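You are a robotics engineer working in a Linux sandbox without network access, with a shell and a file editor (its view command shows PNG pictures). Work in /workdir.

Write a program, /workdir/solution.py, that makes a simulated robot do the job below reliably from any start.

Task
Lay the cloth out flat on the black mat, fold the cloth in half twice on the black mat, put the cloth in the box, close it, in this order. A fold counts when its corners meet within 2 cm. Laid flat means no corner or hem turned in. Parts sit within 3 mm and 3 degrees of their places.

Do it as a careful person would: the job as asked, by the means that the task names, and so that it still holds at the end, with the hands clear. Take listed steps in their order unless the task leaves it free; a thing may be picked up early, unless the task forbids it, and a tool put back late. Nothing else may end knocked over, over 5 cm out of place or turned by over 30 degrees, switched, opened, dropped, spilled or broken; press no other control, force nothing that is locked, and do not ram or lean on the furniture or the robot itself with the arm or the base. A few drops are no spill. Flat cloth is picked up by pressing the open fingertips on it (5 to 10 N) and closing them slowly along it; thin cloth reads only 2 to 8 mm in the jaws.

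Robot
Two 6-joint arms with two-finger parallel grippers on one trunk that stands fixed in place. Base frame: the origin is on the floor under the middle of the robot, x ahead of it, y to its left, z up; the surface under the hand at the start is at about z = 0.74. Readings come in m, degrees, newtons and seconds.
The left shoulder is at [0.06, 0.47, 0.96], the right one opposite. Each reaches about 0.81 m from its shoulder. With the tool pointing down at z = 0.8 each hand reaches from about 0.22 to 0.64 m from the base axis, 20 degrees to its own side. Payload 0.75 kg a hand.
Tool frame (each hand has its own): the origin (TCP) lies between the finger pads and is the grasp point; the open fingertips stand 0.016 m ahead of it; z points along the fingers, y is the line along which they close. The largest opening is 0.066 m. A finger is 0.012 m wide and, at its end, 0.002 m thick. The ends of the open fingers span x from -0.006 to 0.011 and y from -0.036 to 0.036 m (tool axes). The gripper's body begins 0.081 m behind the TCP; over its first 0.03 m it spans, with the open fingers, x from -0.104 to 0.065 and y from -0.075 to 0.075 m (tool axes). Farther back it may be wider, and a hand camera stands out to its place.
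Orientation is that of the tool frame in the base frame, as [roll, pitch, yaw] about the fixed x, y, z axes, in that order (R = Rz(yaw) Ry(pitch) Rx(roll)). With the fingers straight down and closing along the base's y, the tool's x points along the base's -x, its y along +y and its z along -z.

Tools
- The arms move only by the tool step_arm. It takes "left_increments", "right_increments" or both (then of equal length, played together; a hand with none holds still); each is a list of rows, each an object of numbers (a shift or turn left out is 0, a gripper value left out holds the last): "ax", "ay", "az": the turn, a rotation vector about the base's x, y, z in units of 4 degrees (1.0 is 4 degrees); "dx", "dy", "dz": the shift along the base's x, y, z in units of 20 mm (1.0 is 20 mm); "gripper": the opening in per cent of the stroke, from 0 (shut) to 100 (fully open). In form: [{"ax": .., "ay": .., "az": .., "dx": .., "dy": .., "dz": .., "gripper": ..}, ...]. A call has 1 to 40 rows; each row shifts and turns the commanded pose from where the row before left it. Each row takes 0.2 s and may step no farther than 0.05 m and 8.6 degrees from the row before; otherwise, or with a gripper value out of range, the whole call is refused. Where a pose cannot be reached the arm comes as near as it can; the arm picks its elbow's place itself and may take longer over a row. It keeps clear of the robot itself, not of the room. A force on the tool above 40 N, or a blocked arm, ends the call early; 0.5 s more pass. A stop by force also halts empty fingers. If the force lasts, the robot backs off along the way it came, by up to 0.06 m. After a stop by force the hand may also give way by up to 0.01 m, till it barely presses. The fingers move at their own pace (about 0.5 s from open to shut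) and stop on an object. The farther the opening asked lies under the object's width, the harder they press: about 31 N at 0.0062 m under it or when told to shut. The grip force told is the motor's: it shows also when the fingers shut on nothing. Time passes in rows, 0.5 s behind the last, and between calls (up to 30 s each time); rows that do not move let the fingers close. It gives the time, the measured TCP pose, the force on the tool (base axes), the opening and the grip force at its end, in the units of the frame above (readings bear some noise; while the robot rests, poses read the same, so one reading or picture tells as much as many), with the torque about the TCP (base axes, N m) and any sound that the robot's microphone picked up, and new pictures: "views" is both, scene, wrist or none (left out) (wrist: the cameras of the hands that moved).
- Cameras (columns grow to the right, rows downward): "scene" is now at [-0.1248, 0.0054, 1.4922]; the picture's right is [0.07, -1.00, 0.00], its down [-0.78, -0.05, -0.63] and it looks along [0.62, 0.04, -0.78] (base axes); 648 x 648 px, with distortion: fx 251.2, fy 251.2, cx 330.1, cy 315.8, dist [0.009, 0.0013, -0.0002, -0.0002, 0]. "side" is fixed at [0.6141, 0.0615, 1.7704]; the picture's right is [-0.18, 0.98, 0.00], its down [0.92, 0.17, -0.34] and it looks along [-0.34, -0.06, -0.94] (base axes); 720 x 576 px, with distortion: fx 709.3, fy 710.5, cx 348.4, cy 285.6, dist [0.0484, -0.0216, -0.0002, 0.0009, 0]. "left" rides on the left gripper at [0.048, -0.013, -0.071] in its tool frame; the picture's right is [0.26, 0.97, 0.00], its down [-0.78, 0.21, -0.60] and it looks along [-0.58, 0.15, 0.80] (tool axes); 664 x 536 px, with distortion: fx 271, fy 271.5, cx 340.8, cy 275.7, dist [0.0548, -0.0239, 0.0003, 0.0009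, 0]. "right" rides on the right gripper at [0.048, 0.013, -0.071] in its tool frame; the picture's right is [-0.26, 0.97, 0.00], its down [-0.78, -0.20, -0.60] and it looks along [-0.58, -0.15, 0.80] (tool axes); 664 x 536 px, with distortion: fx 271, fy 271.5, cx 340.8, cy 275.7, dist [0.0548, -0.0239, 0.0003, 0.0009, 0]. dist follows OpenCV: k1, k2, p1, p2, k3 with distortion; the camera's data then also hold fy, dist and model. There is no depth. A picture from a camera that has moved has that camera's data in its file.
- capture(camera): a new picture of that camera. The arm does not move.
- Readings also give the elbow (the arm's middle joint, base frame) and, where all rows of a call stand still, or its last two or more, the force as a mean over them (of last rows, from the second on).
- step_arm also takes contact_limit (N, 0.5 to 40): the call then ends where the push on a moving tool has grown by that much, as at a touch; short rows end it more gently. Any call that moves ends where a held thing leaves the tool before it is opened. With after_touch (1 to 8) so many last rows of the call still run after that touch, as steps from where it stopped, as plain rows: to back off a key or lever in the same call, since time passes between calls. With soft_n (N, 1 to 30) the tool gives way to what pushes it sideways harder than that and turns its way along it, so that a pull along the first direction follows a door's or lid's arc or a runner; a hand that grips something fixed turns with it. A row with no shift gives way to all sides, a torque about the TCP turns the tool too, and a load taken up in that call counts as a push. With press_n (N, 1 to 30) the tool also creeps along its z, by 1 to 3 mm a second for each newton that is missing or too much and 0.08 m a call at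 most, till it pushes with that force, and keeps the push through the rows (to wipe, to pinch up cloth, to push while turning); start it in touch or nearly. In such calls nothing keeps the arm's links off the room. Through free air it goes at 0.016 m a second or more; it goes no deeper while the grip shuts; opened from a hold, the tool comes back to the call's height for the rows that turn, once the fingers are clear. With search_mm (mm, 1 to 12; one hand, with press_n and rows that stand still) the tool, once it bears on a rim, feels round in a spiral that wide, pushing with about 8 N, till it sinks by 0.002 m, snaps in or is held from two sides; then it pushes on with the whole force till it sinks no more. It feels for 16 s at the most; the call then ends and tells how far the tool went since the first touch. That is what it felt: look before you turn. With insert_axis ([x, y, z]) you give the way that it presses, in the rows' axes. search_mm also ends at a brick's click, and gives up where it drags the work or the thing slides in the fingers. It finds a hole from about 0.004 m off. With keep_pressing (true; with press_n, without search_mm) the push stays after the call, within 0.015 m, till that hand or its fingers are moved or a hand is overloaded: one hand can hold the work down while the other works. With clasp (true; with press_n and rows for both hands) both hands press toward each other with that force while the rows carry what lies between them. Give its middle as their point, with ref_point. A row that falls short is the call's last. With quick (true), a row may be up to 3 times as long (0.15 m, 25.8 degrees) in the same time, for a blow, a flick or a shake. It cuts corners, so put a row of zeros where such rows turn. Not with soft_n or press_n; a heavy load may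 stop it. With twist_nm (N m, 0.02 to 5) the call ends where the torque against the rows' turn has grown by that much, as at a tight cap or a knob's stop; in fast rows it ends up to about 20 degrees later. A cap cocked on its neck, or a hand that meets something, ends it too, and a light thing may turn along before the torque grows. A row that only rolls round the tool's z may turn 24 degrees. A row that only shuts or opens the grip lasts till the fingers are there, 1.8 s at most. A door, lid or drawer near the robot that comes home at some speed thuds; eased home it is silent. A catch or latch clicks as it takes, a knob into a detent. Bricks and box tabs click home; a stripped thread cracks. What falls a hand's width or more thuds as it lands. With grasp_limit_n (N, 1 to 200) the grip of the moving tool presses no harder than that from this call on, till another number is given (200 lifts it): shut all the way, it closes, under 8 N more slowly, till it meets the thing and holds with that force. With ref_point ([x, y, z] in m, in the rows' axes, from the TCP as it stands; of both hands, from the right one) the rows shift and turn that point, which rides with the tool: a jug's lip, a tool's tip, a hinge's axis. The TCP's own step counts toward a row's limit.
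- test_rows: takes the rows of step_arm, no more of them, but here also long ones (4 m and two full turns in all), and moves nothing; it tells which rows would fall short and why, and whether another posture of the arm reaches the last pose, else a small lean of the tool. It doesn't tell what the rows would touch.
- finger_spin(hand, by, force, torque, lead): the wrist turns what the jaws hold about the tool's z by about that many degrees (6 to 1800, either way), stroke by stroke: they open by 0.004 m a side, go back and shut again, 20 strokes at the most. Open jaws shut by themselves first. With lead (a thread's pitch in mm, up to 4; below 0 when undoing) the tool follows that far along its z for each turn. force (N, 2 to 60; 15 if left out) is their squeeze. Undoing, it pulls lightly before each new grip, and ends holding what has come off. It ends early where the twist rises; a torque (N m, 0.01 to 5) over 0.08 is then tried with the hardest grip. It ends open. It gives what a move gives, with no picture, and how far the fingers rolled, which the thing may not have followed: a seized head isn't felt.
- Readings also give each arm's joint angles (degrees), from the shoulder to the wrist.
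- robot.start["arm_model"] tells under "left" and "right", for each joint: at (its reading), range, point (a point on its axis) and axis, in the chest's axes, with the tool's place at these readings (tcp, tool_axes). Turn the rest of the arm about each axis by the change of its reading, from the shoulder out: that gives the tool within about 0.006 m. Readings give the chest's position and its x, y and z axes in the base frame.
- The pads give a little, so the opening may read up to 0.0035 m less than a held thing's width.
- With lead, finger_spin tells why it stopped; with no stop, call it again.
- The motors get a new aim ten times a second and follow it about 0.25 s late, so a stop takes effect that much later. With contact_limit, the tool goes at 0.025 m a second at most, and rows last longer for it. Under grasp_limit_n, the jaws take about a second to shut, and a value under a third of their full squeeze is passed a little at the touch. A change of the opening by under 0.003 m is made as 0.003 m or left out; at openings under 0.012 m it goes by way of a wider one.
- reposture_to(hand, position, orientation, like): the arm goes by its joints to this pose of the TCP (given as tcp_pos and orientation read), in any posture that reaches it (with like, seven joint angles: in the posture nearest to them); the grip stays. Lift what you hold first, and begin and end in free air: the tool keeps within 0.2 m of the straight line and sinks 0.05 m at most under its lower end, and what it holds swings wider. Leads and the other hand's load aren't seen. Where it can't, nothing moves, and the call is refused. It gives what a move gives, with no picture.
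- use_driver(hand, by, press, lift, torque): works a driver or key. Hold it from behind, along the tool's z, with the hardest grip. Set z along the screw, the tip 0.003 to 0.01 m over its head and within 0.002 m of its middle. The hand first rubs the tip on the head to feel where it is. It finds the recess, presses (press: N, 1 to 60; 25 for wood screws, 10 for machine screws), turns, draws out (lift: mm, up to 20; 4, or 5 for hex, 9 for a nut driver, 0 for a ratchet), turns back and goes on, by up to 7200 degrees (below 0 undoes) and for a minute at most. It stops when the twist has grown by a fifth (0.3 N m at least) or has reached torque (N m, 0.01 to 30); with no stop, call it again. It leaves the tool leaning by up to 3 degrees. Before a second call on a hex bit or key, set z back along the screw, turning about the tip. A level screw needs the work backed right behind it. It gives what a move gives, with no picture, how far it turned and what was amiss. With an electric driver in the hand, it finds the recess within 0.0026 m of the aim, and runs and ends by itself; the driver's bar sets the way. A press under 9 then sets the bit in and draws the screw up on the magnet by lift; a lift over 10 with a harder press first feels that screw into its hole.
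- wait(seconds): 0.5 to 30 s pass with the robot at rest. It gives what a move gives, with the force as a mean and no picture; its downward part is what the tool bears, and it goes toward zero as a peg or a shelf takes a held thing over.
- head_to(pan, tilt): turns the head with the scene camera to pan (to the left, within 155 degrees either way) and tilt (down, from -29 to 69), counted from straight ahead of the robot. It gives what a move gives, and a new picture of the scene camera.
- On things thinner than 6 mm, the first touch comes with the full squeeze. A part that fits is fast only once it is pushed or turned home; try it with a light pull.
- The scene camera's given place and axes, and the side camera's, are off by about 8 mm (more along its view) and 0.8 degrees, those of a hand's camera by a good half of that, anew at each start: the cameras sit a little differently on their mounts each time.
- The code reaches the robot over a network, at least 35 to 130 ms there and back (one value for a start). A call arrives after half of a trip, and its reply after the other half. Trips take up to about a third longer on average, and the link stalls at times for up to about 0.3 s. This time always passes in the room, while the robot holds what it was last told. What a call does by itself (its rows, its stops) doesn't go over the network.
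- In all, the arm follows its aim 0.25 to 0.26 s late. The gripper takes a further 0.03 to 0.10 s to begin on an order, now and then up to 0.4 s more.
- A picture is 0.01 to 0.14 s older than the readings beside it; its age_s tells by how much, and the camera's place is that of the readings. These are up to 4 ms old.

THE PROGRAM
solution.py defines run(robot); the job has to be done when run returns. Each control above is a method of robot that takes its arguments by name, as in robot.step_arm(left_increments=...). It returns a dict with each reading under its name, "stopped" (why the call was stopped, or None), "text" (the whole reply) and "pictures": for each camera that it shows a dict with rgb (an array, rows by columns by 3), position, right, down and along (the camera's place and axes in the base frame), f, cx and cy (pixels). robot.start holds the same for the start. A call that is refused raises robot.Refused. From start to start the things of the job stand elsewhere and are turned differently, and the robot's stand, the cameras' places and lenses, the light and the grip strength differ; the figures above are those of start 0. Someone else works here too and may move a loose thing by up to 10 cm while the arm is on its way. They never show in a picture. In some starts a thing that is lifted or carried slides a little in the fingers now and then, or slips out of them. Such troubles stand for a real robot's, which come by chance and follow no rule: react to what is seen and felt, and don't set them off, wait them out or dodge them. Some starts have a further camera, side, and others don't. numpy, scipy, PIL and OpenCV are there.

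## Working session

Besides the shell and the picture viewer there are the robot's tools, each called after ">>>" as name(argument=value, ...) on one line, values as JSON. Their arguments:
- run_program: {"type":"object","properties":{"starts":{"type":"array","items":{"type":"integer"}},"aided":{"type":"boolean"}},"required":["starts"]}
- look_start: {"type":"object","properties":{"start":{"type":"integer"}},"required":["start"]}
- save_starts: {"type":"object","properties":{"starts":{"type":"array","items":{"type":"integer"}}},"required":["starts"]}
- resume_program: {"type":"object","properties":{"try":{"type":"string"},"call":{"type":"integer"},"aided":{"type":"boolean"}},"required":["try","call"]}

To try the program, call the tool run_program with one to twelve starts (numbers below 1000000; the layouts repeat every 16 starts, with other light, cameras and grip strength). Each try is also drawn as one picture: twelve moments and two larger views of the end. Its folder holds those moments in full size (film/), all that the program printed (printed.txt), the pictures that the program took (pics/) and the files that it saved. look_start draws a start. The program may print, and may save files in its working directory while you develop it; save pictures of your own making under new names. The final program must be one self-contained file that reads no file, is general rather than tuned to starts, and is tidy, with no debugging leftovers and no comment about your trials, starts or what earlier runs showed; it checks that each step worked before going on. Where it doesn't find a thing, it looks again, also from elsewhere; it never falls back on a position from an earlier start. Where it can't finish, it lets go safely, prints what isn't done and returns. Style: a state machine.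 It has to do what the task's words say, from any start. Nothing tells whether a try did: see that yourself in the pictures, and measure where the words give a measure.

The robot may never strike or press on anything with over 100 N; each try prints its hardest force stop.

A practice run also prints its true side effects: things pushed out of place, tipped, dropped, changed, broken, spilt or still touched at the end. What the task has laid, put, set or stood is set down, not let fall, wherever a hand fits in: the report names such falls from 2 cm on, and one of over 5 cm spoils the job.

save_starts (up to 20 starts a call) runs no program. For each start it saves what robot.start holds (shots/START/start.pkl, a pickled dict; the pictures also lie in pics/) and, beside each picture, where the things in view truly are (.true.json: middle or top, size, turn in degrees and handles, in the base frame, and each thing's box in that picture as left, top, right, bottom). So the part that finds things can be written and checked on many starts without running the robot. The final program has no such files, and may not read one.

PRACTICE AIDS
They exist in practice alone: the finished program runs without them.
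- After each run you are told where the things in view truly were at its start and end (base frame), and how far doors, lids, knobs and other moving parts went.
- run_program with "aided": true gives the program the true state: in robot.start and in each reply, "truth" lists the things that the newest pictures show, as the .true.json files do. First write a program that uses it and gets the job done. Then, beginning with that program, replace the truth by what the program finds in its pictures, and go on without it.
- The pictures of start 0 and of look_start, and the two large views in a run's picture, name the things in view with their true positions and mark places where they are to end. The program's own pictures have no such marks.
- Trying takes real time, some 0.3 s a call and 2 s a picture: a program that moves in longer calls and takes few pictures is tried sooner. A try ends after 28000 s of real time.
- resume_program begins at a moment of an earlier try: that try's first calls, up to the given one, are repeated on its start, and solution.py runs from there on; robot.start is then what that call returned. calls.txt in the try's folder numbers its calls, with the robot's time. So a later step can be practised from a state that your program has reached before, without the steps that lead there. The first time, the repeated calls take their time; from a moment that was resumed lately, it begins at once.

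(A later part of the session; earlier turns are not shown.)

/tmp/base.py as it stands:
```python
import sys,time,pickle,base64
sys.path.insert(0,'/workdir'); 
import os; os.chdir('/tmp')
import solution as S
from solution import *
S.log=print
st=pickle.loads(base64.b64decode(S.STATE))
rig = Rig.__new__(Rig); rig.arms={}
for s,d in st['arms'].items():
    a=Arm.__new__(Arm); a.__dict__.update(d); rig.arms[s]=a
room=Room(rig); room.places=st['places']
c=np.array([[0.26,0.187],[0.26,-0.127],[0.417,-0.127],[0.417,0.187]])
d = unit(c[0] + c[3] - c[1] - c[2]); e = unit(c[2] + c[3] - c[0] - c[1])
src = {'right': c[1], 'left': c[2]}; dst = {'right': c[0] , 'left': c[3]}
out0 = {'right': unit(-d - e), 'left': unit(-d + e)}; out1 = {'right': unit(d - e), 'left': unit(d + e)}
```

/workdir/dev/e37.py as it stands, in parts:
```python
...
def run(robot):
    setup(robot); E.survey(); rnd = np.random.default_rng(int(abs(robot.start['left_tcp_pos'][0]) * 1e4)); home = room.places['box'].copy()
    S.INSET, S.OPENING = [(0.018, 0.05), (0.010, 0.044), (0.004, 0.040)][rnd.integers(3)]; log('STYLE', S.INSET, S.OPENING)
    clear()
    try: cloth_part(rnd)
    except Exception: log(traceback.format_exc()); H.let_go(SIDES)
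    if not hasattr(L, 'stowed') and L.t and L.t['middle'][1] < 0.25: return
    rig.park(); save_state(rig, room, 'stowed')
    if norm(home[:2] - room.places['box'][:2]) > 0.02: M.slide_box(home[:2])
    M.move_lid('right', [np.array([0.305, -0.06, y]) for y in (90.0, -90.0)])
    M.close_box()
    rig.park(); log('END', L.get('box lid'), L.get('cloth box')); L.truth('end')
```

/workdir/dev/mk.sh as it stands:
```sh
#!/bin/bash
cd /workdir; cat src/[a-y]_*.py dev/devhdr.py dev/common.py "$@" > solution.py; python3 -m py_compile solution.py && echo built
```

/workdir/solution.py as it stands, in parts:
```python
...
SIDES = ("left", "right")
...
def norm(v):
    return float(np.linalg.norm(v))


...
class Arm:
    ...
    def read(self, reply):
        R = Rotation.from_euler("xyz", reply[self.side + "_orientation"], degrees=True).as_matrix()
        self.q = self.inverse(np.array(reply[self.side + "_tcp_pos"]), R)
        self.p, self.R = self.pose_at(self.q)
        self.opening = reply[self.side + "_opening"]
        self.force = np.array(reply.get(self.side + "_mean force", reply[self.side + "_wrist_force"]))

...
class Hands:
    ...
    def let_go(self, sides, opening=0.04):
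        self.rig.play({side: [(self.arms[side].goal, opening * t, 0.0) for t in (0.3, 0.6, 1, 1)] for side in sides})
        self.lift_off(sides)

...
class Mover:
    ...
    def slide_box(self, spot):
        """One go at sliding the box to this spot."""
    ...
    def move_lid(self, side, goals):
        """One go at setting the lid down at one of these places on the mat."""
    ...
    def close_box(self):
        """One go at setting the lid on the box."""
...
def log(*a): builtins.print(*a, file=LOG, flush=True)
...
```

```bash
cd /workdir && cat src/e_sight.py src/f_hands.py
```

```text
# ---------------------------------------------------------------- the cloth in pictures

def yellowness(view):
    """Above zero on the cloth, below zero elsewhere."""
    if not hasattr(view, "yellow"):
        red, green, blue = cv2.GaussianBlur(balanced(view), (0, 0), 0.7).transpose(2, 0, 1)
        strength = red - blue - 0.25 * red - 0.28
        hue = 8.0 * (green - blue - 0.6 * (red - blue))
        view.yellow = np.clip(np.minimum(strength, hue), -0.5, 0.5)
    return view.yellow


class Outline:
    """The cloth's outline on the mat: what every view that sees a spot takes for cloth."""
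    CELL = 0.002
    ORIGIN = np.array([0.14, -0.64])
    SHAPE = (360, 630)

    def __init__(self, views, height=0.002):
        cells = np.indices(self.SHAPE).reshape(2, -1).T
        points = np.c_[self.ORIGIN + cells * self.CELL, np.full(len(cells), TABLE + height)]
        score = np.full(len(cells), np.inf)
        for view in views:
            values, seen = sample(view, yellowness(view), points)
            score = np.where(seen, np.minimum(score, values), score)
        self.views = views
        self.seen = np.isfinite(score).reshape(self.SHAPE)
        mask = ndimage.binary_closing(self.seen & (score.reshape(self.SHAPE) > 0), iterations=1)
        labels, count = ndimage.label(mask)
        self.mask = ndimage.binary_fill_holes(labels == 1 + np.argmax(np.bincount(labels.ravel(), minlength=2)[1:]))
        self.area = float(self.mask.sum()) * self.CELL ** 2
        self.points = self.ORIGIN + np.argwhere(self.mask) * self.CELL
        self.middle = self.points.mean(0) if self.area else None
        self.rim = self.trace_rim() if self.area else None

    def cells(self, points):
        return tuple(np.clip(np.round((points - self.ORIGIN) / self.CELL).astype(int), 0, np.array(self.SHAPE) - 1).T)

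    def seen_at(self, points):
        return self.seen[self.cells(points)]

    def covers(self, points):
        return self.mask[self.cells(points)]

    def trace_rim(self):
        """The outline as points one cell apart, counter-clockwise."""
        rim = max(cv2.findContours(self.mask.astype(np.uint8), cv2.RETR_EXTERNAL, cv2.CHAIN_APPROX_NONE)[0], key=len)
        rim = ndimage.gaussian_filter1d(self.ORIGIN + rim[:, 0, ::-1] * self.CELL, 1.0, axis=0, mode="wrap")
        closed = np.vstack([rim, rim[:1]])
        way = np.r_[0, np.cumsum(np.linalg.norm(np.diff(closed, axis=0), axis=1))]
        steps = np.arange(0, max(way[-1], self.CELL), self.CELL)
        rim = np.c_[np.interp(steps, way, closed[:, 0]), np.interp(steps, way, closed[:, 1])]
        return rim if (rim[:, 0] * np.roll(rim[:, 1], -1) - rim[:, 1] * np.roll(rim[:, 0], -1)).sum() > 0 else rim[::-1]

    def angles(self, span):
        """The inner angle at each rim point between the points `span` before and behind it."""
        k = round(span / self.CELL)
        ahead, back = np.roll(self.rim, -k, axis=0) - self.rim, np.roll(self.rim, k, axis=0) - self.rim
        start = np.degrees(np.arctan2(ahead[:, 1], ahead[:, 0]))
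        angle = (np.degrees(np.arctan2(back[:, 1], back[:, 0])) - start) % 360
        return angle, start + angle / 2

    def tips(self):
        """Places where the outline sticks out, each with how little it looks like a free corner."""
        (fine, _), (middle, inward), (wide, _) = self.angles(0.010), self.angles(0.026), self.angles(0.046)
        sharp = 0.6 * fine + 0.4 * middle
        found = []
        for i in np.flatnonzero((sharp == ndimage.minimum_filter1d(sharp, 25, mode="wrap")) & (middle < 150)):
            bow = 0.0
            for way in (1, -1):
                side = self.rim[(i + way * np.arange(2, 24)) % len(self.rim)]
                bow += np.abs((side - side[0]) @ across(unit(side[-1] - side[0]))).max()
            doubt = abs(middle[i] - 88) / 25 + abs(wide[i] - 85) / 30 + max(0.0, fine[i] - 105) / 15 + bow / 0.008
            found.append(Tip(i, self.rim[i], -direction(inward[i]), doubt))
        return sorted(found, key=lambda tip: tip.doubt)

    def corners(self):
        """Where the lines of the four edges meet: near left, near right, far right, far left."""
        corners = cv2.boxPoints(cv2.minAreaRect(self.points.astype(np.float32))).astype(float)
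        for reach in (0.03, 0.012, 0.006):
            lines = []
            for a, b in zip(corners, np.roll(corners, -1, axis=0)):
                u = unit(b - a)
                share = (self.rim - a) @ u / max(norm(b - a), 1e-6)
                edge = self.rim[(np.abs(share - 0.5) < 0.35) & (np.abs((self.rim - a) @ across(u)) < reach)]
                line = cv2.fitLine(edge.astype(np.float32), cv2.DIST_HUBER, 0.002, 1e-4, 1e-4).ravel() if len(edge) > 5 else np.r_[u, a]
                lines.append(line.astype(float) if abs(line[:2] @ u) > 0.9 else np.r_[u, a])
            corners = np.array([a[2:] + a[:2] * np.linalg.lstsq(np.c_[a[:2], -b[:2]], b[2:] - a[2:], rcond=None)[0][0]
                                for a, b in zip(np.roll(lines, 1, axis=0), lines)])
        if across(corners[1] - corners[0]) @ (corners[2] - corners[1]) < 0:
            corners = corners[::-1]
        return np.roll(corners, -int(np.argmin((corners + np.roll(corners, -1, axis=0))[:, 0])), axis=0)


class Square:
    """An outline measured as a four-sided shape."""

    def __init__(self, outline):
        self.corners = corners = outline.corners()
        self.middle = corners.mean(0)
        self.sides = np.linalg.norm(np.roll(corners, -1, axis=0) - corners, axis=1)         # near, right, far, left
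        self.outward = np.array([unit(unit(c - a) + unit(c - b)) for a, c, b in zip(np.roll(corners, 1, axis=0), corners, np.roll(corners, -1, axis=0))])
        self.skew = abs(norm(corners[0] - corners[2]) - norm(corners[1] - corners[3]))
        self.share = outline.area / CLOTH ** 2
        self.blunt = np.array([np.linalg.norm(outline.rim - corner, axis=1).min() for corner in corners])
        ring = corners.astype(np.float32)
        inner = outline.rim[np.linalg.norm(outline.rim[:, None] - corners, axis=2).min(1) > 0.05]
        self.ragged = max((abs(cv2.pointPolygonTest(ring, tuple(map(float, point)), True)) for point in inner[::2]), default=1.0)
        log('SQUARE', (self.sides * 1000).round(), 'skew %.0f share %.3f ragged %.0f' % (self.skew * 1000, self.share, self.ragged * 1000), 'blunt', (self.blunt * 1000).round())  #dev


class Tip:
    def __init__(self, index, point, outward, doubt):
        self.index, self.point, self.outward, self.doubt = index, point, outward, doubt


# ---------------------------------------------------------------- looking round

class Eyes:
    """Takes the cameras to where they see a thing, and keeps the room's places up to date."""
    HEAD = (0.0, 45.0)

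    def __init__(self, rig, room):
        self.rig, self.room = rig, room

    def viewpoint(self, side, target, distance, roll=0.0, least=0, beyond=-1.0):
        """The most upright free pose that shows the target from at least `beyond` to the hand's own side."""
        for lean in range(least, 70, 4):
            pose = self.rig.viewpoint(side, target, distance, lean, roll)
            if self.rig.arms[side].margin(*pose) > 2.0 and self.room.clearance(*pose) > 0.02 and pose[0][1] * SIGN[side] > beyond:
                return pose
        return None

    def views_from(self, poses):
        poses = {side: pose for side, pose in poses.items() if pose}
        if poses:
            self.rig.swing(poses, rest=2)
        return [self.rig.look(side) for side in poses]

    def turn_head(self, pan, tilt):
        self.rig.take(self.rig.robot.head_to(pan=pan, tilt=tilt))

    def lookouts(self):
        """Views of the whole table: from the head first, then from elsewhere."""
        self.rig.park(opening=0.0)
        yield self.rig.look("scene")
        for pan in (25.0, -25.0):
            self.turn_head(pan, self.HEAD[1] + 8.0)
            view = self.rig.look("scene")
            self.turn_head(*self.HEAD)
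            yield view
        for y in (0.35, 0.12):
            yield from self.views_from({side: self.viewpoint(side, at_height((0.48, y * SIGN[side]), TABLE), 0.45, beyond=0.12) for side in SIDES})

    def search(self, kind, foot=TABLE):
        """Rough place of the lid or the box."""
        for view in self.lookouts():
            place = search_block(view, kind, foot)
            if place is not None:
                place, agreeing = fit_place([view], kind, place, (8, 4) if view.q is None else (30, 12, 5), foot)
                if agreeing:
                    return place
        raise Trouble("the %s is nowhere to be seen" % kind)

    def survey(self):
        """Finds box and lid, and calibrates arms and cameras on their outlines."""
        rig = self.rig
        self.turn_head(*self.HEAD)
        for _ in range(3):
            places = {kind: self.search(kind) for kind in NEAREST_HAND}
            targets = {side: at_height(places[kind], TABLE + 0.02) for kind, side in NEAREST_HAND.items()}
            kinds = {side: kind for kind, side in NEAREST_HAND.items()}
            scene = rig.look("scene")
            sightings = [(kind, scene) for kind in places]
            for distance, lean, roll in ((0.42, 35, 0), (0.34, 20, 65), (0.30, -8, 40), (0.36, 5, -20), (0.33, 20, -70), (0.27, 10, 0)):
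                poses = {side: self.viewpoint(side, targets[side], distance, roll * SIGN[side], lean) for side in SIDES}
                sightings += [(kinds[view.name], view) for view in self.views_from(poses)]
            for side in SIDES:
                rig.park()
                for distance, roll in ((0.36, 0), (0.32, 50), (0.32, -50)):
                    pose = self.viewpoint(side, targets[OTHER[side]], distance, roll)
                    sightings += [(kinds[OTHER[side]], view) for view in self.views_from({side: pose})]
            rig.park()
            places, agrees = calibrate(rig, sightings, places)
            log('SURVEY', places, np.array(agrees) * 1)  #dev
            own = [[agree for (kind, view), agree in zip(sightings, agrees) if view.name == side and kind == kinds[side]] for side in SIDES]
            if all(agrees[:2]) and all(len(flags) >= 4 and sum(flags) >= len(flags) - 1 for flags in own):
                self.room.places = places
                return
        raise Trouble("the cameras do not agree on box and lid")

    def find(self, kind, side, foot=TABLE):
        """Place of the lid (with its handle's heading) or the box, as this hand's camera sees it."""
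        place = self.room.places[kind]
        for attempt in range(4):
            if attempt:
                place = self.search(kind, foot)
            self.rig.park([OTHER[side]])
            views = []
            for distance, roll in ((0.33, 40.0), (0.30, -30.0)):
                views += self.views_from({side: self.viewpoint(side, at_height(place, foot + 0.02), distance, roll + 10.0 * attempt)})
            if not views:
                continue
            place, agreeing = fit_place(views, kind, place, (16, 7, 4), foot)
            log('FIND', kind, side, place, agreeing)  #dev
            if agreeing >= 38 * len(views):
                if kind == "lid":
                    place[2] = handle_heading(views, place, foot)
                self.room.places[kind] = place
                return place
        raise Trouble("the %s cannot be made out" % kind)

    def watch(self, view):
        """Notices where box or lid have been moved."""
        for kind, place in self.room.places.items():
            if view.q is None and fit_place([view], kind, place, (4,))[1] < 25:
                found = search_block(view, kind)
                log('WATCH', kind, place, found)  #dev
                if found is not None:
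                    self.room.places[kind] = fit_place([view], kind, found, (8, 4))[0]

    def cloth(self, height=0.002):
        """The cloth's outline, from two to four views of the hands' cameras."""
        for view in self.lookouts():
            rough = Outline([view], 0.01)
            if rough.area > 0.004:
                self.watch(view)
                break
        else:
            raise Trouble("the cloth is nowhere to be seen")
        low, high = rough.points.min(0), rough.points.max(0)
        middle, reach = (low + high) / 2, max(0.04, (high[0] - low[0]) / 2 - 0.07)
        views = []
        for ahead in (-reach - 0.02, reach - 0.02) if norm(high - low) > 0.26 or rough.area < 0.02 else (-0.05,):
            poses = {}
            for side in SIDES:
                target = at_height(middle + [ahead, 0.03 * SIGN[side]], TABLE)
                roll = 0.8 * heading(target - self.rig.arms[side].shoulder)
                poses[side] = self.viewpoint(side, target, 0.42, roll, beyond=middle[1] * SIGN[side] + 0.11)
            views += self.views_from(poses)
        outline = Outline(views, height)
        if (outline.seen_at(rough.points)).mean() < 0.99:
            outline = Outline(views + [view], height)
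        if outline.area < 0.003:
            raise Trouble("the cloth cannot be made out")
        JOB.record(outline)  #dev
        return outline


# ---------------------------------------------------------------- handling cloth

class Hands:
    """Pinches, carries, stretches and lays cloth."""
    PRESS = 9.0               # newtons on the mat during a pinch
    HELD = 0.0009             # least opening with cloth in the jaws

    def __init__(self, rig, room):
        self.rig, self.room, self.arms = rig, room, rig.arms

    def pose(self, side):
        return self.arms[side].p.copy(), self.arms[side].R.copy()

    def tip(self, side):
        return tip_of(self.pose(side))

    def holds(self, side):
        return self.HELD < self.arms[side].opening < 0.02

    def span(self):
        return norm(self.tip("left") - self.tip("right"))

    def touch_down(self, poses, force=PRESS, settle=True):
        """Sets the fingertips on what lies under them and presses."""
        if settle:
            self.rig.settle({side: raised(pose, 0.014) for side, pose in poses.items()}, within=0.0015, tries=2)
            self.rig.go({side: raised(pose, 0.002) for side, pose in poses.items()}, step=0.005, contact=True)
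        for _ in range(5):
            heights = {side: self.arms[side].p[2] for side in poses}
            for side, (p, R) in poses.items():
                self.arms[side].goal = self.arms[side].q.copy()
            self.rig.play({side: [(self.arms[side].goal, None, force)] * 2 for side in poses}, contact=True)
            if max(heights[side] - self.arms[side].p[2] for side in poses) < 0.0012:
                break

    def rub(self, paths, force=PRESS):
        """Follows paths of (pose, opening) pressed on the mat; what the hands lag is added to their aim."""
        extra = {side: UP * (self.arms[side].p[2] - path[0][0][0][2]) for side, path in paths.items()}
        length = len(next(iter(paths.values())))
        for first in range(1, length + 4, 4):
            parts = {side: path[first:first + 4] or path[-1:] * 2 for side, path in paths.items()}
            rows = {side: [(self.arms[side].joints_for(p + extra[side], R), opening, force) for (p, R), opening in part]
                    for side, part in parts.items()}
            for _ in range(4):
                if self.rig.play(rows, contact=True):
                    break
                rows = {side: part[-1:] * 2 for side, part in rows.items()}
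            for side, part in parts.items():
                lag = extra[side][:2] + (part[-1][0][0] - self.arms[side].p)[:2]
                extra[side][:2] = lag * min(1.0, 0.02 / max(norm(lag), 1e-9))

    def approach(self, grips):
        """Brings the open fingers over their places; hands close together come in from outside."""
        poses = {grip.side: grip.pose for grip in grips}
        outward = {side: np.zeros(2) for side in poses}
        if len(grips) == 2 and norm(grips[0].pose[0] - grips[1].pose[0]) < 0.27:
            outward = {side: unit(pose[0] - self.arms[side].shoulder)[:2] * -0.05 for side, pose in poses.items()}
        high = self.room.bend({side: raised(moved(pose, outward[side]), 0.12) for side, pose in poses.items()}, poses)
        self.rig.swing(high, max(grip.opening for grip in grips), rest=0)
        self.rig.go({side: raised(pose, 0.05) for side, pose in poses.items()})

    def gather(self, grips, lift):
        """From over their places, shuts the fingers on the cloth and lifts it."""
        self.touch_down({grip.side: grip.pose for grip in grips})
        self.rub({grip.side: [(grip.pose, opening) for opening in np.linspace(grip.opening, 0.0, 9)] for grip in grips})
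        self.keep_going({grip.side: [raised(grip.pose, lift)] for grip in grips}, step=0.01)
        log('  PINCH', {g.side: (self.arms[g.side].opening, round(lean_of(g.pose))) for g in grips})  #dev

    def pinch(self, grips, lift=0.014, tries=1):
        """Takes the cloth with these grips; a hand that misses tries again. True if every hand holds."""
        for attempt in range(tries):
            if attempt:
                self.rig.go({grip.side: raised(grip.pose, 0.02) for grip in grips}, opening=max(grip.opening for grip in grips), rest=3)
            self.gather(grips, lift)
            grips = [grip for grip in grips if not self.holds(grip.side)]
            if not grips:
                return True
        return False

    def drag(self, poses, shifts, force, openings=(None, None)):
        """Draws the pressed fingertips along."""
        count = max(4, math.ceil(max(map(norm, shifts.values())) / 0.006))
        self.rub({side: [(moved(poses[side], shift * t), openings[0] and openings[0] + (openings[1] - openings[0]) * t)
                         for t in np.linspace(0, 1, count + 1)] for side, shift in shifts.items()}, force)

    def skim(self, routes, step=0.006):
        """Follows routes close over the mat in short goes, so that no error of height builds up."""
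        for k in range(1, len(next(iter(routes.values())))):
            count = math.ceil(max(norm(route[k][0] - route[k - 1][0]) for route in routes.values()) / (3 * step))
            for t in np.arange(1, count + 1) / count:
                self.rig.go({side: (route[k - 1][0] + (route[k][0] - route[k - 1][0]) * t, route[k][1]) for side, route in routes.items()},
                            step=step, rest=0)

    def keep_going(self, routes, **options):
        """Follows the routes, and takes them up again where a stop was only cloth shifting."""
        for _ in range(5):
            if self.rig.follow(routes, **options) or not self.rig.slipped():
                break
            offs = np.sum([[norm(p - self.arms[side].p) + 0.003 * norm(turn_vector(R @ self.arms[side].R.T)) for p, R in route]
                           for side, route in routes.items()], axis=0)
            routes = {side: route[min(int(offs.argmin()) + 1, len(route) - 1):] for side, route in routes.items()}

    def plan(self, ways, step=0.022, without=(), start=None):
        """Poses along ways = {side: [(fingertips, heading of the closing line)]}, as upright as may be."""
        last = start or {side: self.arms[side].pose_at(self.arms[side].goal) for side in ways}
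        before, routes = dict(last), {side: [] for side in ways}
        for leg in zip(*ways.values()):
            after = {side: with_tip(np.asarray(tip, float), hand_axes(closing)) for side, (tip, closing) in zip(ways, leg)}
            moves = {side: (tip_of(after[side]) - tip_of(before[side]), turn_vector(after[side][1] @ before[side][1].T)) for side in ways}
            count = math.ceil(max(max(norm(d) / step, norm(w) / 6.0, 1.0) for d, w in moves.values()))
            for t in np.arange(1, count + 1) / count:
                last = self.room.bend({side: with_tip(tip_of(before[side]) + d * t, turn(w * t) @ before[side][1])
                                       for side, (d, w) in moves.items()}, last, without)
                for side in ways:
                    routes[side].append(last[side])
            before = after
        return routes

    def carry(self, ways, step=0.022, without=(), **options):
        self.keep_going(self.plan(ways, step, without), step=0.04, twist=7.5, **options)

    def closing(self, side):
        return heading(self.arms[side].R[:, 1])

    def stretch(self, limit):
        """Moves the hands apart until the cloth holds them back; returns their distance."""
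        poses = {side: self.arms[side].pose_at(self.arms[side].goal) for side in SIDES}
        along = unit(poses["left"][0] - poses["right"][0])
        lags, pulled = [], 0.0
        while self.span() < limit and pulled < 0.3 and all(map(self.holds, SIDES)):
            pulled += 0.016
            self.rig.go({side: (p + along * SIGN[side] * pulled / 2, R) for side, (p, R) in poses.items()}, contact=True)
            lags.append(pulled - self.span())
            if self.rig.stopped or lags[-1] - min(lags) > 0.008:
                break
        return self.span()

    def let_go(self, sides, opening=0.04):
        self.rig.play({side: [(self.arms[side].goal, opening * t, 0.0) for t in (0.3, 0.6, 1, 1)] for side in sides})
        self.lift_off(sides)

    def lift_off(self, sides):
        poses = {side: self.pose(side) for side in sides}
        high = self.room.bend({side: raised(pose, 0.10) for side, pose in poses.items()}, poses)
        self.keep_going({side: [raised(pose, 0.03), high[side]] for side, pose in poses.items()}, step=0.02, rest=0)
```

```bash
cd /workdir && cat src/g_box.py src/g_spread.py src/h_fold.py
```

```text
# ---------------------------------------------------------------- box and lid

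def taken_along(pose, place, goal, rise=0.0):
    """The pose of a hand once it has taken a thing from one place (x, y, yaw) to another."""
    Z = rot_z(goal[2] - place[2])
    return at_height(goal, rise) + Z @ (pose[0] - at_height(place, 0.0)), Z @ pose[1]


class Mover:
    """Slides the box by a wall and carries the lid by its handle."""
    HANDLE = (0.013, 0.022)       # openings of the jaws on the lid's handle
    WALL = (0.0012, 0.009)        # and on the wall of the box
    SEAT = BOX_HEIGHT - LID_PLATE[0]

    def __init__(self, rig, room, eyes):
        self.rig, self.room, self.eyes = rig, room, eyes

    def jaws(self, side, opening):
        self.rig.play({side: [(self.rig.arms[side].goal, opening, 0.0)] * 4}, contact=True)

    def holds(self, side, openings):
        return openings[0] < self.rig.arms[side].opening < openings[1]

    def plan(self, grips, place, goals, rise=0.0):
        """The easiest grip, and the goal, with which the thing can be taken all the way."""
        options = [(grip.cost + abs(goal[2] - place[2]) / 12, grip, goal) for grip in grips for goal in goals]
        for _, grip, goal in sorted(options, key=lambda option: option[0]):
            arm = self.rig.arms[grip.side]
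            way = [taken_along(grip.pose, place, place + (goal - place) * t, rise) for t in np.linspace(0, 1, 13)]
            joints = np.array([arm.joints_for(*pose) for pose in way])
            if min(arm.margin(*pose) for pose in way) > 1.5 and np.abs(np.diff(joints, axis=0)).max() < 90.0:
                return grip, goal
        raise Trouble("no grip takes it all the way")

    def grasp(self, grip, openings):
        """Shuts the jaws on what lies under the grip; False, with the hand clear again, if it is not there."""
        rig, side = self.rig, grip.side
        rig.swing({side: raised(grip.pose, 0.11)}, grip.opening, rest=0)
        rig.go({side: raised(grip.pose, 0.035)})
        if rig.settle({side: grip.pose}, step=0.008, tries=2) and norm(rig.arms[side].p - grip.pose[0]) < 0.006:
            self.jaws(side, max(0.0, openings[0] - 0.005))
            log('  GRASP', side, rig.arms[side].opening, (rig.arms[side].p - grip.pose[0]) * 1000)  #dev
            if self.holds(side, openings):
                return True
        self.release(side, grip.opening)
        return False

    def release(self, side, opening):
        arm = self.rig.arms[side]
        self.jaws(side, opening)
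        self.rig.follow({side: [raised((arm.p, arm.R), 0.03), raised((arm.p, arm.R), 0.11)]}, step=0.02, rest=0)

    def slide_box(self, spot):
        """One go at sliding the box to this spot."""
        box = self.eyes.find("box", "left")
        outward = max((direction(box[2] + 90.0 * k) for k in range(4)), key=lambda way: way @ (spot - box[:2]))
        grips = self.room.grips("left", box[:2] + outward * (BOX_HALF - 0.0025), heading(outward), 0.035,
                                height=TABLE + BOX_HEIGHT - 0.02, without=("box",))
        grip, goal = self.plan(grips, box, [np.r_[spot, box[2]]])
        if self.grasp(grip, self.WALL):
            end = taken_along(grip.pose, box, goal)
            self.rig.follow({"left": [raised(grip.pose, 0.003), raised(end, 0.003), end]}, step=0.015, contact=True)
            self.release("left", 0.03)
            self.room.places["box"] = goal

    def take_lid(self, side, goals, foot=TABLE, rise=0.0):
        """Grasps the handle; returns the lid's place, the grip and the goal it suits, or None."""
        lid = self.eyes.find("lid", side, foot)
        grips = self.room.grips(side, lid, lid[2] + 90.0, 0.05, height=foot + LID_PLATE[1] + 0.005, without=("lid",))
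        if not grips:
            return self.draw_lid(side, lid)
        goals = [np.r_[goal[:2], lid[2] + wrap(goal[2] - lid[2]) + extra] for goal in goals for extra in (-360.0, 0.0, 360.0)]
        grip, goal = self.plan(grips, lid, goals, rise)
        return (lid, grip, goal) if self.grasp(grip, self.HANDLE) else None

    def draw_lid(self, side, lid):
        """Draws a lid that lies too far off for a level grip nearer, with the jaws loosely round its handle."""
        rig = self.rig
        wanted = {side: with_tip(at_height(lid, TABLE + LID_PLATE[1] + 0.014), hand_axes(self.room.natural(side, lid, lid[2] + 90.0)))}
        pose = self.room.bend(wanted, wanted, without=("lid",))[side]
        shift = unit(rig.arms[side].shoulder[:2] - lid[:2]) * 0.08
        rig.swing(self.room.bend({side: raised(pose, 0.10)}, {side: pose}), 0.05, rest=0)
        if rig.follow({side: [raised(pose, 0.035), pose]}, step=0.01):
            self.jaws(side, 0.026)
            rig.go({side: moved(pose, shift)}, step=0.012, contact=True)
            self.room.places["lid"] = lid + np.r_[shift, 0.0]
        self.release(side, 0.05)

    def move_lid(self, side, goals):
        """One go at setting the lid down at one of these places on the mat."""
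        taken = self.take_lid(side, goals)
        if taken:
            lid, grip, goal = taken
            way = [taken_along(grip.pose, lid, lid + (goal - lid) * t, 0.016) for t in np.linspace(0, 1, 5)]
            if self.rig.follow({side: way}, step=0.02):
                self.rig.go({side: taken_along(grip.pose, lid, goal)}, step=0.006, contact=True)
                self.room.places["lid"] = goal
            self.release(side, grip.opening)

    def close_box(self):
        """One go at setting the lid on the box."""
        rig, arm = self.rig, self.rig.arms["left"]
        box = self.eyes.find("box", "left")
        taken = self.take_lid("left", [box + [0.0, 0.0, 90.0 * k] for k in range(4)], rise=BOX_HEIGHT)
        if not taken:
            return
        lid, grip, goal = taken
        held = arm.p.copy(), arm.R.copy()
        rig.follow({"left": [taken_along(held, lid, lid + (goal - lid) * t, BOX_HEIGHT + 0.018) for t in np.linspace(0, 1, 5)]}, step=0.018)
        seat = taken_along(held, lid, goal, self.SEAT)
        rig.settle({"left": raised(seat, 0.016)}, within=0.0007, tries=4)
        log('  OVER', (arm.p - seat[0]) * 1000, turn_vector(arm.R @ seat[1].T), arm.opening, JOB.get('box lid'), JOB.get('cloth box')); JOB.dump([rig.look('left'), rig.look('scene')], 'over')  #dev
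        rig.go({"left": raised(seat, -0.002)}, step=0.003, contact=True)
        log('  SEAT', (arm.p - seat[0]) * 1000, turn_vector(arm.R @ seat[1].T), arm.force, JOB.get('box lid'), JOB.get('cloth box'))  #dev
        self.release("left", grip.opening)
        self.room.places["lid"] = goal

# ---------------------------------------------------------------- spreading

class Spreader:
    """Takes the cloth by two corners, lets it hang between the hands and lays it down trailing."""
    LANE = -0.005                 # y of the laid cloth's middle
    NEAR, FAR = 0.275, 0.56       # x of the hands at the end of a lay towards or away from the robot
    INSET, OPENING = 0.018, 0.050
    COMB, TUCK, SLOPE = 0.004, 0.004, ((0.024, 0.010), (0.008, 0.007), (0.0, 0.002))

    def __init__(self, rig, room, eyes, hands):
        self.rig, self.room, self.eyes, self.hands = rig, room, eyes, hands
        self.held = []            # where the corners that were held last have been laid
        self.chance = np.random.default_rng(0)

    def corner_grips(self, side, tip):
        """One finger comes down beyond the tip and draws the cloth against the other."""
        return self.room.grips(side, tip.point - tip.outward * self.INSET, heading(tip.outward), self.OPENING, leeway=30)

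    def choose(self, outline):
        """The tips to take, by hand, and the grips for them; corners that hung free are the safest."""
        tips = outline.tips()[:8]
        wide = outline.area > 0.6 * CLOTH ** 2
        doubts = [tip.doubt + self.chance.normal(0.0, 0.2) + (2.0 if wide else 3.5) * any(norm(tip.point - p) < 0.07 for p in self.held) for tip in tips]
        grips = [{side: self.corner_grips(side, tip) for side in SIDES} for tip in tips]
        pairs = []
        for a, left in enumerate(tips):
            for b, right in enumerate(tips):
                gap = norm(left.point - right.point)
                if gap > 0.08 and (left.point - right.point)[1] > -0.3 * gap:
                    short = 50 * max(0.0, 0.29 - gap) if wide else 10 * max(0.0, 0.24 - gap)
                    pairs.append((doubts[a] + doubts[b] + 60 * max(0.0, gap - 0.33) + short, a, b))
        pairs.sort()
        for cost, a, b in pairs:
            both = self.room.together(grips[a]["left"], grips[b]["right"], 0.04)
            if both and cost < pairs[0][0] + 4.0:
                return {"left": tips[a], "right": tips[b]}, both
        single = [(doubt + options[side][0].cost / 30 - 8.0 * SIGN[side] * (tip.point - outline.middle)[1], k, side)
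                  for k, (tip, doubt, options) in enumerate(zip(tips, doubts, grips)) for side in SIDES if options[side]]
        if not single:
            raise Trouble("the cloth is out of reach")
        _, k, side = min(single)
        return {side: tips[k]}, grips[k][side][:1]

    def step(self, outline):
        """One go at opening the cloth further."""
        tips, grips = self.choose(outline)
        JOB.chosen(tips, grips)  #dev
        if len(grips) == 1:
            self.rig.park([OTHER[grips[0].side]])
        self.hands.approach(grips)
        if not self.hands.pinch(grips, lift=0.02):
            self.hands.let_go(list(tips))
        elif len(grips) == 1:
            self.draw_out(grips[0].side)
        else:
            line = tips["left"].point - tips["right"].point
            self.lay(tips, 1.0 if (outline.middle - tips["left"].point) @ across(line) > 0 else -1.0)

    def draw_out(self, side):
        """Draws one held corner to the near side of its own hand."""
        hands = self.hands
        end = np.array([0.30, self.LANE + 0.16 * SIGN[side]])
        hands.carry({side: [(point, hands.closing(side)) for point in (at_height(hands.tip(side), 0.86), at_height(end, 0.80), at_height(end, 0.755))]})
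        hands.let_go([side])
        self.held = []

    def lay(self, tips, way):
        """Lays the cloth with the hands going away from the robot (way 1) or towards it (way -1)."""
        hands = self.hands
        outward = {side: direction(SIGN[side] * (90.0 - 45.0 * way)) for side in SIDES}
        first = {side: hands.closing(side) for side in SIDES}
        twist = {side: wrap(heading(outward[side]) - heading(tips[side].outward)) for side in SIDES}
        closing = {side: first[side] + twist[side] for side in SIDES}
        span = max(min(hands.span(), 0.17), hands.span() - 0.03)
        start, end = 0.42 - 0.05 * way, self.FAR if way > 0 else self.NEAR
        line, middle = hands.tip("left") - hands.tip("right"), (hands.tip("left") + hands.tip("right")) / 2
        ways = {side: [(at_height(hands.tip(side), 0.84), first[side])] for side in SIDES}
        for t in np.linspace(0.25, 1.0, 4):
            point = at_height(middle[:2] + t * (np.array([start, self.LANE]) - middle[:2]), 0.84 + 0.23 * t)
            half = direction(heading(line) + t * wrap(90.0 - heading(line))) * span / 2
            for side in SIDES:
                ways[side].append((point + at_height(half, 0.0) * SIGN[side], first[side] + twist[side] * t))
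        hands.carry(ways)
        span = hands.stretch(0.40)
        JOB.hung(span)  #dev
        span = min(span - 0.010, 0.38)
        way_down = ((0.32, 1.07), (0.29, 1.0), (0.13, 0.83), (0.04, 0.775), (0.0, 0.752))
        hands.carry({side: [((end - way * back, self.LANE + SIGN[side] * span / 2, z), closing[side]) for back, z in way_down] for side in SIDES})
        self.held = [hands.tip(side)[:2] for side in SIDES]
        hands.let_go(SIDES)

    def comb(self, square, indices):
        """Strokes tips that stand up or lie over the cloth outwards, with a finger that barely clears it."""
        hands, routes = self.hands, {}
        for k in indices:
            side, out = square_side(k), square.outward[k]
            grips = self.room.grips(side, square.corners[k] + out * 0.020, heading(out), 0.03, leeway=15)
            if grips:
                end = raised(tilted(grips[0].pose, out, 0.006, 0.03), self.COMB)
                routes[side] = [moved(end, -out * 0.06), end]
        if routes:
            hands.approach([Grip(side, route[0], None, 0.03, 0.0) for side, route in routes.items()])
            self.rig.settle({side: route[0] for side, route in routes.items()}, step=0.012, tries=2)
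            JOB.tips('comb', routes)  #dev
            hands.skim(routes)
            JOB.tips('combed', routes)  #dev
            hands.lift_off(list(routes))

    def untuck(self, square, indices):
        """Presses tips that curl under from outside onto the mat and draws them out."""
        hands, routes, shifts = self.hands, {}, {}
        for k in indices:
            side, out = square_side(k), square.outward[k]
            grips = self.room.grips(side, square.corners[k] - out * (square.blunt[k] + self.TUCK), heading(out), 0.0, leeway=15)
            if grips:
                routes[side] = [raised(moved(grips[0].pose, out * back), height) for back, height in self.SLOPE]
                shifts[side] = out * (square.blunt[k] + self.TUCK)
        if routes:
            hands.approach([Grip(side, route[0], None, 0.0, 0.0) for side, route in routes.items()])
            self.rig.settle({side: route[0] for side, route in routes.items()}, step=0.012, tries=2)
            JOB.tips('untuck', routes)  #dev
            hands.skim(routes, 0.004)
            poses = {side: route[-1] for side, route in routes.items()}
            hands.touch_down(poses, 5.0, settle=False)
            JOB.tips('pressed', routes)  #dev
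            hands.drag(poses, shifts, 5.0)
            hands.lift_off(list(routes))


def square_side(corner):
    """The hand for a corner: near left, near right, far right or far left."""
    return "left" if corner in (0, 3) else "right"


# ---------------------------------------------------------------- folding

class Folder:
    """Folds by lifting the fold line and laying the two halves down together, their corners trailing."""
    HANG = 0.92               # height of the fingertips while the halves hang free
    FIRST, SECOND, TRAVEL, RETREAT = 0.056, 0.036, 0.18, 0.022

    def __init__(self, rig, room, hands):
        self.rig, self.room, self.hands = rig, room, hands

    def lay(self, start, way, travel, line):
        """Carries the held fold line to `start`, turns it to the heading `line` and lays it down along `way`."""
        hands = self.hands
        tips = {side: hands.tip(side)[:2] for side in SIDES}
        middle = (tips["left"] + tips["right"]) / 2
        twist = wrap(line - heading(tips["left"] - tips["right"]))
        course = [(middle, 0.80, 0.0), (middle, self.HANG, 0.0), (start, self.HANG, twist)]
        course += [(start + way * gone, z, twist) for gone, z in ((0.02, 0.878), (0.14, 0.785), (travel - 0.015, 0.762), (travel, 0.753))]
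        hands.carry({side: [(at_height(point, z) + rot_z(angle) @ at_height(tips[side] - middle, 0.0), hands.closing(side) + angle)
                            for point, z, angle in course] for side in SIDES}, step=0.015, rest=2)
        JOB.truth('laid %s' % [self.rig.arms[k].opening for k in SIDES])  #dev
        hands.let_go(SIDES, 0.04)

    def once(self, square):
        """Folds the flat cloth across the middle of its left and right hems; False if it was not picked up."""
        corners = square.corners
        middles = {"left": (corners[0] + corners[3]) / 2, "right": (corners[1] + corners[2]) / 2}
        line = unit(middles["left"] - middles["right"])
        grips = self.room.together(*[self.room.grips(side, middles[side] - SIGN[side] * line * 0.010, heading(across(line)), self.FIRST)
                                     for side in SIDES], 0.04)
        if not grips:
            raise Trouble("the hems are out of reach")
        self.hands.approach(grips)
        if not self.hands.pinch(grips, tries=3):
            self.hands.let_go(SIDES)
            return False
        self.lay(np.array([0.228, -0.02]), direction(0.0), 0.205, 90.0)
        return True

    def twice(self, outline, square):
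        """Folds the strip across the middle of its hems, which are near, and of its folded edge.

        A pinch takes only the upper layer, so one hand draws that back for the other to take the hem under it.
        """
        rig, room, hands = self.rig, self.room, self.hands
        along = unit(square.corners[0] + square.corners[3] - square.corners[1] - square.corners[2])
        line = -across(along)
        depths = (outline.rim[np.abs((outline.rim - square.middle) @ along) < 0.025] - square.middle) @ line
        hem, fold = (square.middle + line * np.median(part) for part in (depths[depths < 0], depths[depths > 0]))
        grips = room.together(room.grips("left", hem + line * 0.001, heading(along), self.SECOND),
                              room.grips("right", fold - line * 0.003, heading(along), self.SECOND), 0.014)
        if not grips:
            raise Trouble("the folded cloth is out of reach")
        left, right = grips
        log('GRIPS2', [(round(g.closing), round(lean_of(g.pose))) for g in grips])  #dev
        rig.park(["left"])
        pressing = {"right": moved(right.pose, -line * (self.RETREAT + 0.008))}
        hands.approach([Grip("right", pressing["right"], None, right.opening, 0.0)])
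        hands.touch_down(pressing, 5.0)
        hands.drag(pressing, {"right": line * self.RETREAT}, 5.0)
        JOB.truth('retreat')  #dev
        rig.swing({"left": raised(moved(left.pose, along * 0.04 - line * 0.02), 0.10)}, left.opening, rest=0)
        rig.go({"left": raised(left.pose, 0.03)}, rest=0)
        JOB.close_up('left', 'hem')  #dev
        held = hands.pinch([left], lift=0.006, tries=3)
        hands.keep_going({"right": [raised(hands.pose("right"), 0.014), raised(right.pose, 0.016)]}, step=0.008, rest=0)
        if not (held and hands.pinch([right], tries=3)):
            hands.let_go(SIDES)
            return False
        JOB.truth('held')  #dev
        self.lay(np.array([(hem[0] + fold[0]) / 2, 0.10]), direction(-90.0), self.TRAVEL, 180.0)
        return True

    def corner_grip(self, square, inset):
        """The left hand's grip, wide open, across the corner where the four corners of the cloth lie."""
        out = square.outward[0]
        grips = self.room.grips("left", square.corners[0] - out * inset, heading(across(out)), STROKE, leeway=15)
        if not grips:
            raise Trouble("the folded cloth is out of reach")
        self.rig.park(["right"])
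        self.hands.approach(grips[:1])
        return grips[0]

    def herd(self, square):
        """Pushes the four corners together from both sides."""
        grip = self.corner_grip(square, 0.024)
        self.hands.touch_down({"left": grip.pose}, 5.0)
        self.hands.drag({"left": grip.pose}, {"left": np.zeros(2)}, 5.0, (STROKE, 0.022))
        self.hands.let_go(["left"], 0.045)

    def stow(self, square):
        """Lifts the folded cloth by its four corners and lays it along a diagonal of the box; False if it was not picked up."""
        hands, out, box = self.hands, square.outward[0], self.room.places["box"]
        if not hands.pinch([self.corner_grip(square, 0.024)]):
            hands.let_go(["left"])
            return False
        length = CLOTH / math.sqrt(2) - 0.02
        way = max((direction(box[2] + 45.0 + 90.0 * k) for k in range(4)), key=lambda way: way @ out)
        floor, high = TABLE + 0.004, TABLE + BOX_HEIGHT + length + 0.03
        here, first = hands.tip("left")[:2], hands.closing("left")
        last = first + wrap(heading(way) - heading(out))
        hands.carry({"left": [(at_height(here - out * back, z), first) for back, z in ((0.02, 0.83), (0.09, 0.93), (0.10, high))]
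                     + [(at_height(box[:2] - way * 0.07, z), last) for z in (high, floor + length + 0.01)]}, step=0.015, rest=3)
        JOB.truth('over %s' % self.rig.arms['left'].opening)  #dev
        hands.carry({"left": [(at_height(box[:2] + way * gone, floor + z), last) for gone, z in
                              ((-0.05, length - 0.025), (0.02, 0.11), (0.07, 0.045), (0.085, 0.008))]}, step=0.012, without=("box",))
        hands.let_go(["left"], 0.02)
        return True
```

```bash
cd /workdir && cat dev/base.py dev/common.py dev/devhdr.py dev/off.py dev/sh3.py dev/lg
```

```text
def setup(robot, resume=False):
    global JOB, rig, room, L, E, H, S, M, F, EXTRA
    if resume: rig, room, EXTRA = load_state(robot)
    else: rig = Rig(robot); room = Room(rig)
    JOB = L = Lab(rig, room)
    E = Eyes(rig, room); H = Hands(rig, room); S = Spreader(rig, room, E, H); M = Mover(rig, room, E); F = Folder(rig, room, H)

def clear():
    for _ in range(5):
        if square(room.places['lid'], BOX_HALF)[:, 1].max() < -0.30: break
        M.move_lid('right', [np.array([0.36, -0.47, 90.0 * k]) for k in range(4)]); rig.park(); E.watch(rig.look('scene'))
    for _ in range(4):
        if square(room.places['box'], BOX_HALF)[:, 1].min() > 0.225: break
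        M.slide_box(np.array([0.41, 0.39])); rig.park(); E.watch(rig.look('scene'))
    log('CLEARED', room.places, L.get('box lid'), L.get('cloth box'))

def save_state(rig, room, tag='state', extra=None):
    arms = {}
    for s, a in rig.arms.items():
        d = dict(a.__dict__); d['lens'] = {k: v for k, v in a.lens.items() if k != 'rgb'}; arms[s] = d
    pickle.dump(dict(arms=arms, scene=rig.scene_error, places=room.places, extra=extra, t=rig.reply['time']), open(tag + '.pkl', 'wb'))
    log('SAVED', tag, 'time', rig.reply['time'])

def load_state(robot):
    import base64
    st = pickle.loads(base64.b64decode(STATE))
    rig = Rig.__new__(Rig); rig.robot = robot; rig.arms = {}; rig.scene_error = st['scene']; rig.stopped = ''
    for s, d in st['arms'].items():
        a = Arm.__new__(Arm); a.push = 0.0; a.__dict__.update(d); rig.arms[s] = a
    rig.take(robot.wait(seconds=0.5))
    for a in rig.arms.values(): a.rebase()
    room = Room(rig); room.places = st['places']
    return rig, room, st['extra']

def topview(view, centre, half=0.06, px=400, z=0.742):
    g = np.stack(np.meshgrid(np.linspace(half, -half, px), np.linspace(half, -half, px), indexing='ij'), -1).reshape(-1, 2) + np.asarray(centre)[:2]
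    v, seen = sample(view, view.rgb, np.c_[g, np.full(len(g), z)])
    return (v * seen[:, None]).reshape(px, px, 3)[..., ::-1].astype(np.uint8).copy()

SHOTS = []
def shot(im, text=''):
    im = im.copy(); cv2.putText(im, text, (4, 18), 0, 0.6, (0, 0, 255), 2); SHOTS.append(im); cv2.imwrite('shot%02d.png' % len(SHOTS), im)
def mosaic(views,c,half=0.21,px=420,z=0.743):
    g=np.stack(np.meshgrid(np.linspace(half,-half,px),np.linspace(half,-half,px),indexing='ij'),-1).reshape(-1,2)+c
    P=np.c_[g,np.full(len(g),z)]; best=np.full(len(g),1e9); out=np.zeros((len(g),3))
    for v in views:
        im=balanced(v); val,seen=sample(v,im,P); gain=2.9/np.median(im[yellowness(v)>0.3][:,0]) if (yellowness(v)>0.3).sum()>50 else 1
        cost=np.linalg.norm(P[:,:2]-v.C[:2],axis=1)+(5 if v.name=='scene' else 0); cost[~seen]=1e9
        k=cost<best; out[k]=val[k]*gain; best[k]=cost[k]
    return np.clip(out*72,0,255).reshape(px,px,3)[...,::-1].astype(np.uint8).copy(), lambda p:(int((half-(p[1]-c[1]))/(2*half)*px),int((half-(p[0]-c[0]))/(2*half)*px))

class Lab:
    def __init__(s, rig, room):
        s.rig, s.room = rig, room; s.n = 0; s.t = None; s.oc = np.zeros((4, 3)); s.text = ''
        s.aided = 'truth' in rig.robot.start
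    def get(s, name):
        if not s.aided: return None
        for cam in ('side', 'scene'):
            try: t = thing(s.rig.robot.capture(camera=cam), name)
            except s.rig.robot.Refused: continue
            if t: return t
    def truth(s, text=''):
        t = s.t = s.get('cloth')
        if not t: return
        s.oc = oc = np.array(t['own_corners'])
        log('TRUTH', text, 't=%.0f' % s.rig.reply['time'], 'open', t['lies_open'], 'top', t['top_z'], 'sides', [round(1000 * norm(oc[i] - oc[i - 1])) for i in range(4)], 'max', round(1000 * max(norm(a - b) for a in oc for b in oc)), t['own_corners'])
        return oc
    def dump(s, views, tag='snap', **more):
        s.n += 1
        pickle.dump(dict(views=[{k: v for k, v in w.__dict__.items() if k not in ('relative', 'yellow')} for w in views], truth=s.t, places=s.room.places, text=s.text, **more), open('%s%02d.pkl' % (tag, s.n), 'wb'))
    def record(s, o):
        s.truth('look %d %s' % (s.n + 1, s.text)); s.dump(o.views)
        lo, hi = o.points.min(0), o.points.max(0)
        im, s.px = mosaic(o.views, (lo + hi) / 2, max(0.14, (hi - lo).max() / 2 + 0.03), 480)
        if s.t:
            for i, p in enumerate(s.oc): cv2.circle(im, s.px(p), 2, (0, 0, 255), -1); cv2.putText(im, str(i), (s.px(p)[0] + 4 + 9 * (i % 2), s.px(p)[1] + 12 * (i // 2)), 0, 0.45, (255, 255, 255), 1)
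        shot(im, '%d %s %.2f' % (s.n, s.text, s.t['lies_open'] if s.t else -1)); s.last = len(SHOTS)
    def mark(s, points, colour=(0, 255, 0)):
        im = SHOTS[s.last - 1]
        for p in points: cv2.circle(im, s.px(p), 9, colour, 2)
        cv2.imwrite('shot%02d.png' % s.last, im)
    def label(s, p):
        d = np.linalg.norm(s.oc[:, :2] - p, axis=1); return 'c%d/%dmm' % (d.argmin(), 1000 * d.min())
    def chosen(s, tips, grips):
        log('CHOSEN', [(k, s.label(t.point), round(t.doubt, 1)) for k, t in tips.items()], [(round(g.closing), round(lean_of(g.pose)), round(g.cost)) for g in grips]); s.mark([t.point for t in tips.values()])
    def hung(s, span):
        log('SPAN', round(span, 3), [s.rig.arms[k].opening for k in SIDES])
    def side_shot(s, text):
        shot(s.rig.look('scene').rgb[130:430, 190:490, ::-1].repeat(2, 0).repeat(2, 1), text)
    def close_up(s, side, text):
        a = s.rig.arms[side]; v = s.rig.look(side); u = v.project(tip_of((a.p, a.R)))[0].astype(int)
        shot(cv2.resize(v.rgb[u[1] - 150:u[1] + 150, u[0] - 150:u[0] + 150, ::-1], None, fx=1.6, fy=1.6), text)

def _tips(s, text, routes):
    s.truth(text + ' ' + str({k: tip_of(s.rig.arms[k].pose_at(s.rig.arms[k].q)).round(4).tolist() for k in routes}))
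    for k in routes: s.close_up(k, text)
Lab.tips = _tips
def corner_report(o, sq, text):
    if not JOB.t: return
    rows = []
    for k in range(4):
        i = int(np.linalg.norm(JOB.oc[:, :2] - sq.corners[k], axis=1).argmin()); d = sq.corners[k] - JOB.oc[i, :2]
        rows.append('k%d=c%d in%.0f lat%.0f z%.0f b%.0f' % (k, i, 1000 * d @ sq.outward[k], 1000 * d @ across(sq.outward[k]), 1000 * (JOB.oc[i, 2] - TABLE), 1000 * sq.blunt[k]))
    log('CORNERS', text, ' | '.join(rows))
    ims = [mosaic(o.views, p - u * 0.025, 0.05, 240)[0] for p, u in zip(sq.corners, sq.outward)]
    shot(np.vstack([np.hstack([ims[3], ims[2]]), np.hstack([ims[0], ims[1]])]), text)

import pickle, builtins, time as _time
np.set_printoptions(precision=4, suppress=True, linewidth=170)
LOG = open("log.txt", "w")
def log(*a): builtins.print(*a, file=LOG, flush=True)
def thing(r, n):
    t = [t for t in r.get('truth', []) if t['name'] == n]
    return t[0] if t else None
import sys
TRACE = open("trace.txt", "w")
def trace_call(rig, rows):
    f = sys._getframe(2); names = []
    while f and f.f_code.co_name != 'run' and len(names) < 6: names.append(f.f_code.co_name); f = f.f_back
    builtins.print('%.1f' % rig.reply['time'], len(next(iter(rows.values()))), '<'.join(names), *['%s %s o%.4f f%s' % (k[0], tip_of((a.p, a.R)).round(3), a.opening, a.force.round()) for k, a in rig.arms.items() if k + '_increments' in rows], rig.stopped or '', file=TRACE, flush=True)
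import sys,glob,os,pickle,io,builtins
src=''.join(open(f).read() for f in sorted(glob.glob('/workdir/src/[a-y]_*.py')))
exec(src)
np.set_printoptions(precision=4, suppress=True, linewidth=170)
log=print
def mkview(d):
    v=View.__new__(View); v.__dict__.update(d); return v
def load(f):
    d=pickle.load(open(f,'rb')); d['views']=[mkview(v) for v in d['views']]; return d
def thing(r, n):
    t = [t for t in r.get('truth', []) if t['name'] == n]
    return t[0] if t else None
def state(f):
    st=pickle.load(open(f,'rb')); rig=Rig.__new__(Rig); rig.arms={}; rig.scene_error=st['scene']; rig.stopped=None
    for s,d in st['arms'].items():
        a=Arm.__new__(Arm); a.__dict__.update(d); rig.arms[s]=a
    room=Room(rig); room.places=st['places']; return rig,room
_c=open('/workdir/dev/common.py').read()
exec(_c[_c.index('def topview'):_c.index('SHOTS = []')]); exec(_c[_c.index('def mosaic'):_c.index('class Lab')])
def grid(ims,cols,out='/workdir/view/m.png'):
    ims=list(ims)
    while len(ims)%cols: ims.append(np.zeros_like(ims[0]))
    cv2.imwrite(out,np.vstack([np.hstack(ims[i:i+cols]) for i in range(0,len(ims),cols)]))
import sys,glob,cv2,numpy as np
W=int(sys.argv[1]); sl=eval('np.s_[%s]'%sys.argv[2]); rows=[]
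for r in sys.argv[3:]:
    for d in sorted(glob.glob('/workdir/runs/%s*'%r),key=lambda d:int(d.split('start')[1])):
        F=sorted(glob.glob(d+'/shot*.png'),key=lambda x:int(x.split('shot')[-1][:-4]))[sl]
        I=[cv2.resize(cv2.imread(f),(W,W),interpolation=cv2.INTER_AREA) for f in F]
        if I: cv2.putText(I[0],d.split('start')[1],(3,W-5),0,0.6,(255,255,255),2); rows.append(I)
n=max(map(len,rows))
cv2.imwrite('/workdir/view/m.png',np.vstack([np.hstack(r+[np.zeros((W,W,3),np.uint8)]*(n-len(r))) for r in rows])); print(len(rows),n)
#!/bin/bash
sed 's/np.float64//g; s/array//g; s/  */ /g; s/(\[ */[/g; s/\])/]/g; s/\(\.[0-9][0-9][0-9][0-9]\)[0-9]*/\1/g' "$@" | cut -c1-${W:-200}
```

```bash
cd /workdir && python3 - <<'P'
s=open('dev/e37.py').read()
s=s.replace("    if not hasattr(L, 'stowed') and L.t and L.t['middle'][1] < 0.25: return\n","")
s=s.replace("""    if norm(home[:2] - room.places['box'][:2]) > 0.02: M.slide_box(home[:2])
    M.move_lid('right', [np.array([0.305, -0.06, y]) for y in (90.0, -90.0)])
    M.close_box()
""","""    try:
        if norm(home[:2] - room.places['box'][:2]) > 0.02: M.slide_box(home[:2])
        M.move_lid('right', [np.array([0.305, -0.06, y]) for y in (90.0, -90.0)])
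        M.close_box()
    except Exception: log(traceback.format_exc()); H.let_go(SIDES)
""")
open('dev/e37.py','w').write(s)
P
dev/mk.sh dev/base.py dev/e37.py && python3 -m pyflakes solution.py 2>/dev/null | head; ls runs | tail -15; ls runs/058_start6 | head -30
```

```text
built
056_start7
056_start9
057_start0
057_start1
057_start10
057_start12
057_start13
057_start24
057_start3
057_start4
057_start5
057_start6
057_start7
057_start9
058_start6
calls.txt
film
film.png
flat.pkl
flip.pkl
log.txt
pics
printed.txt
shot01.png
shot02.png
shot03.png
shot04.png
shot05.png
shot06.png
shot07.png
shot08.png
snap01.pkl
snap02.pkl
snap03.pkl
snap04.pkl
solution.py
trace.txt
```

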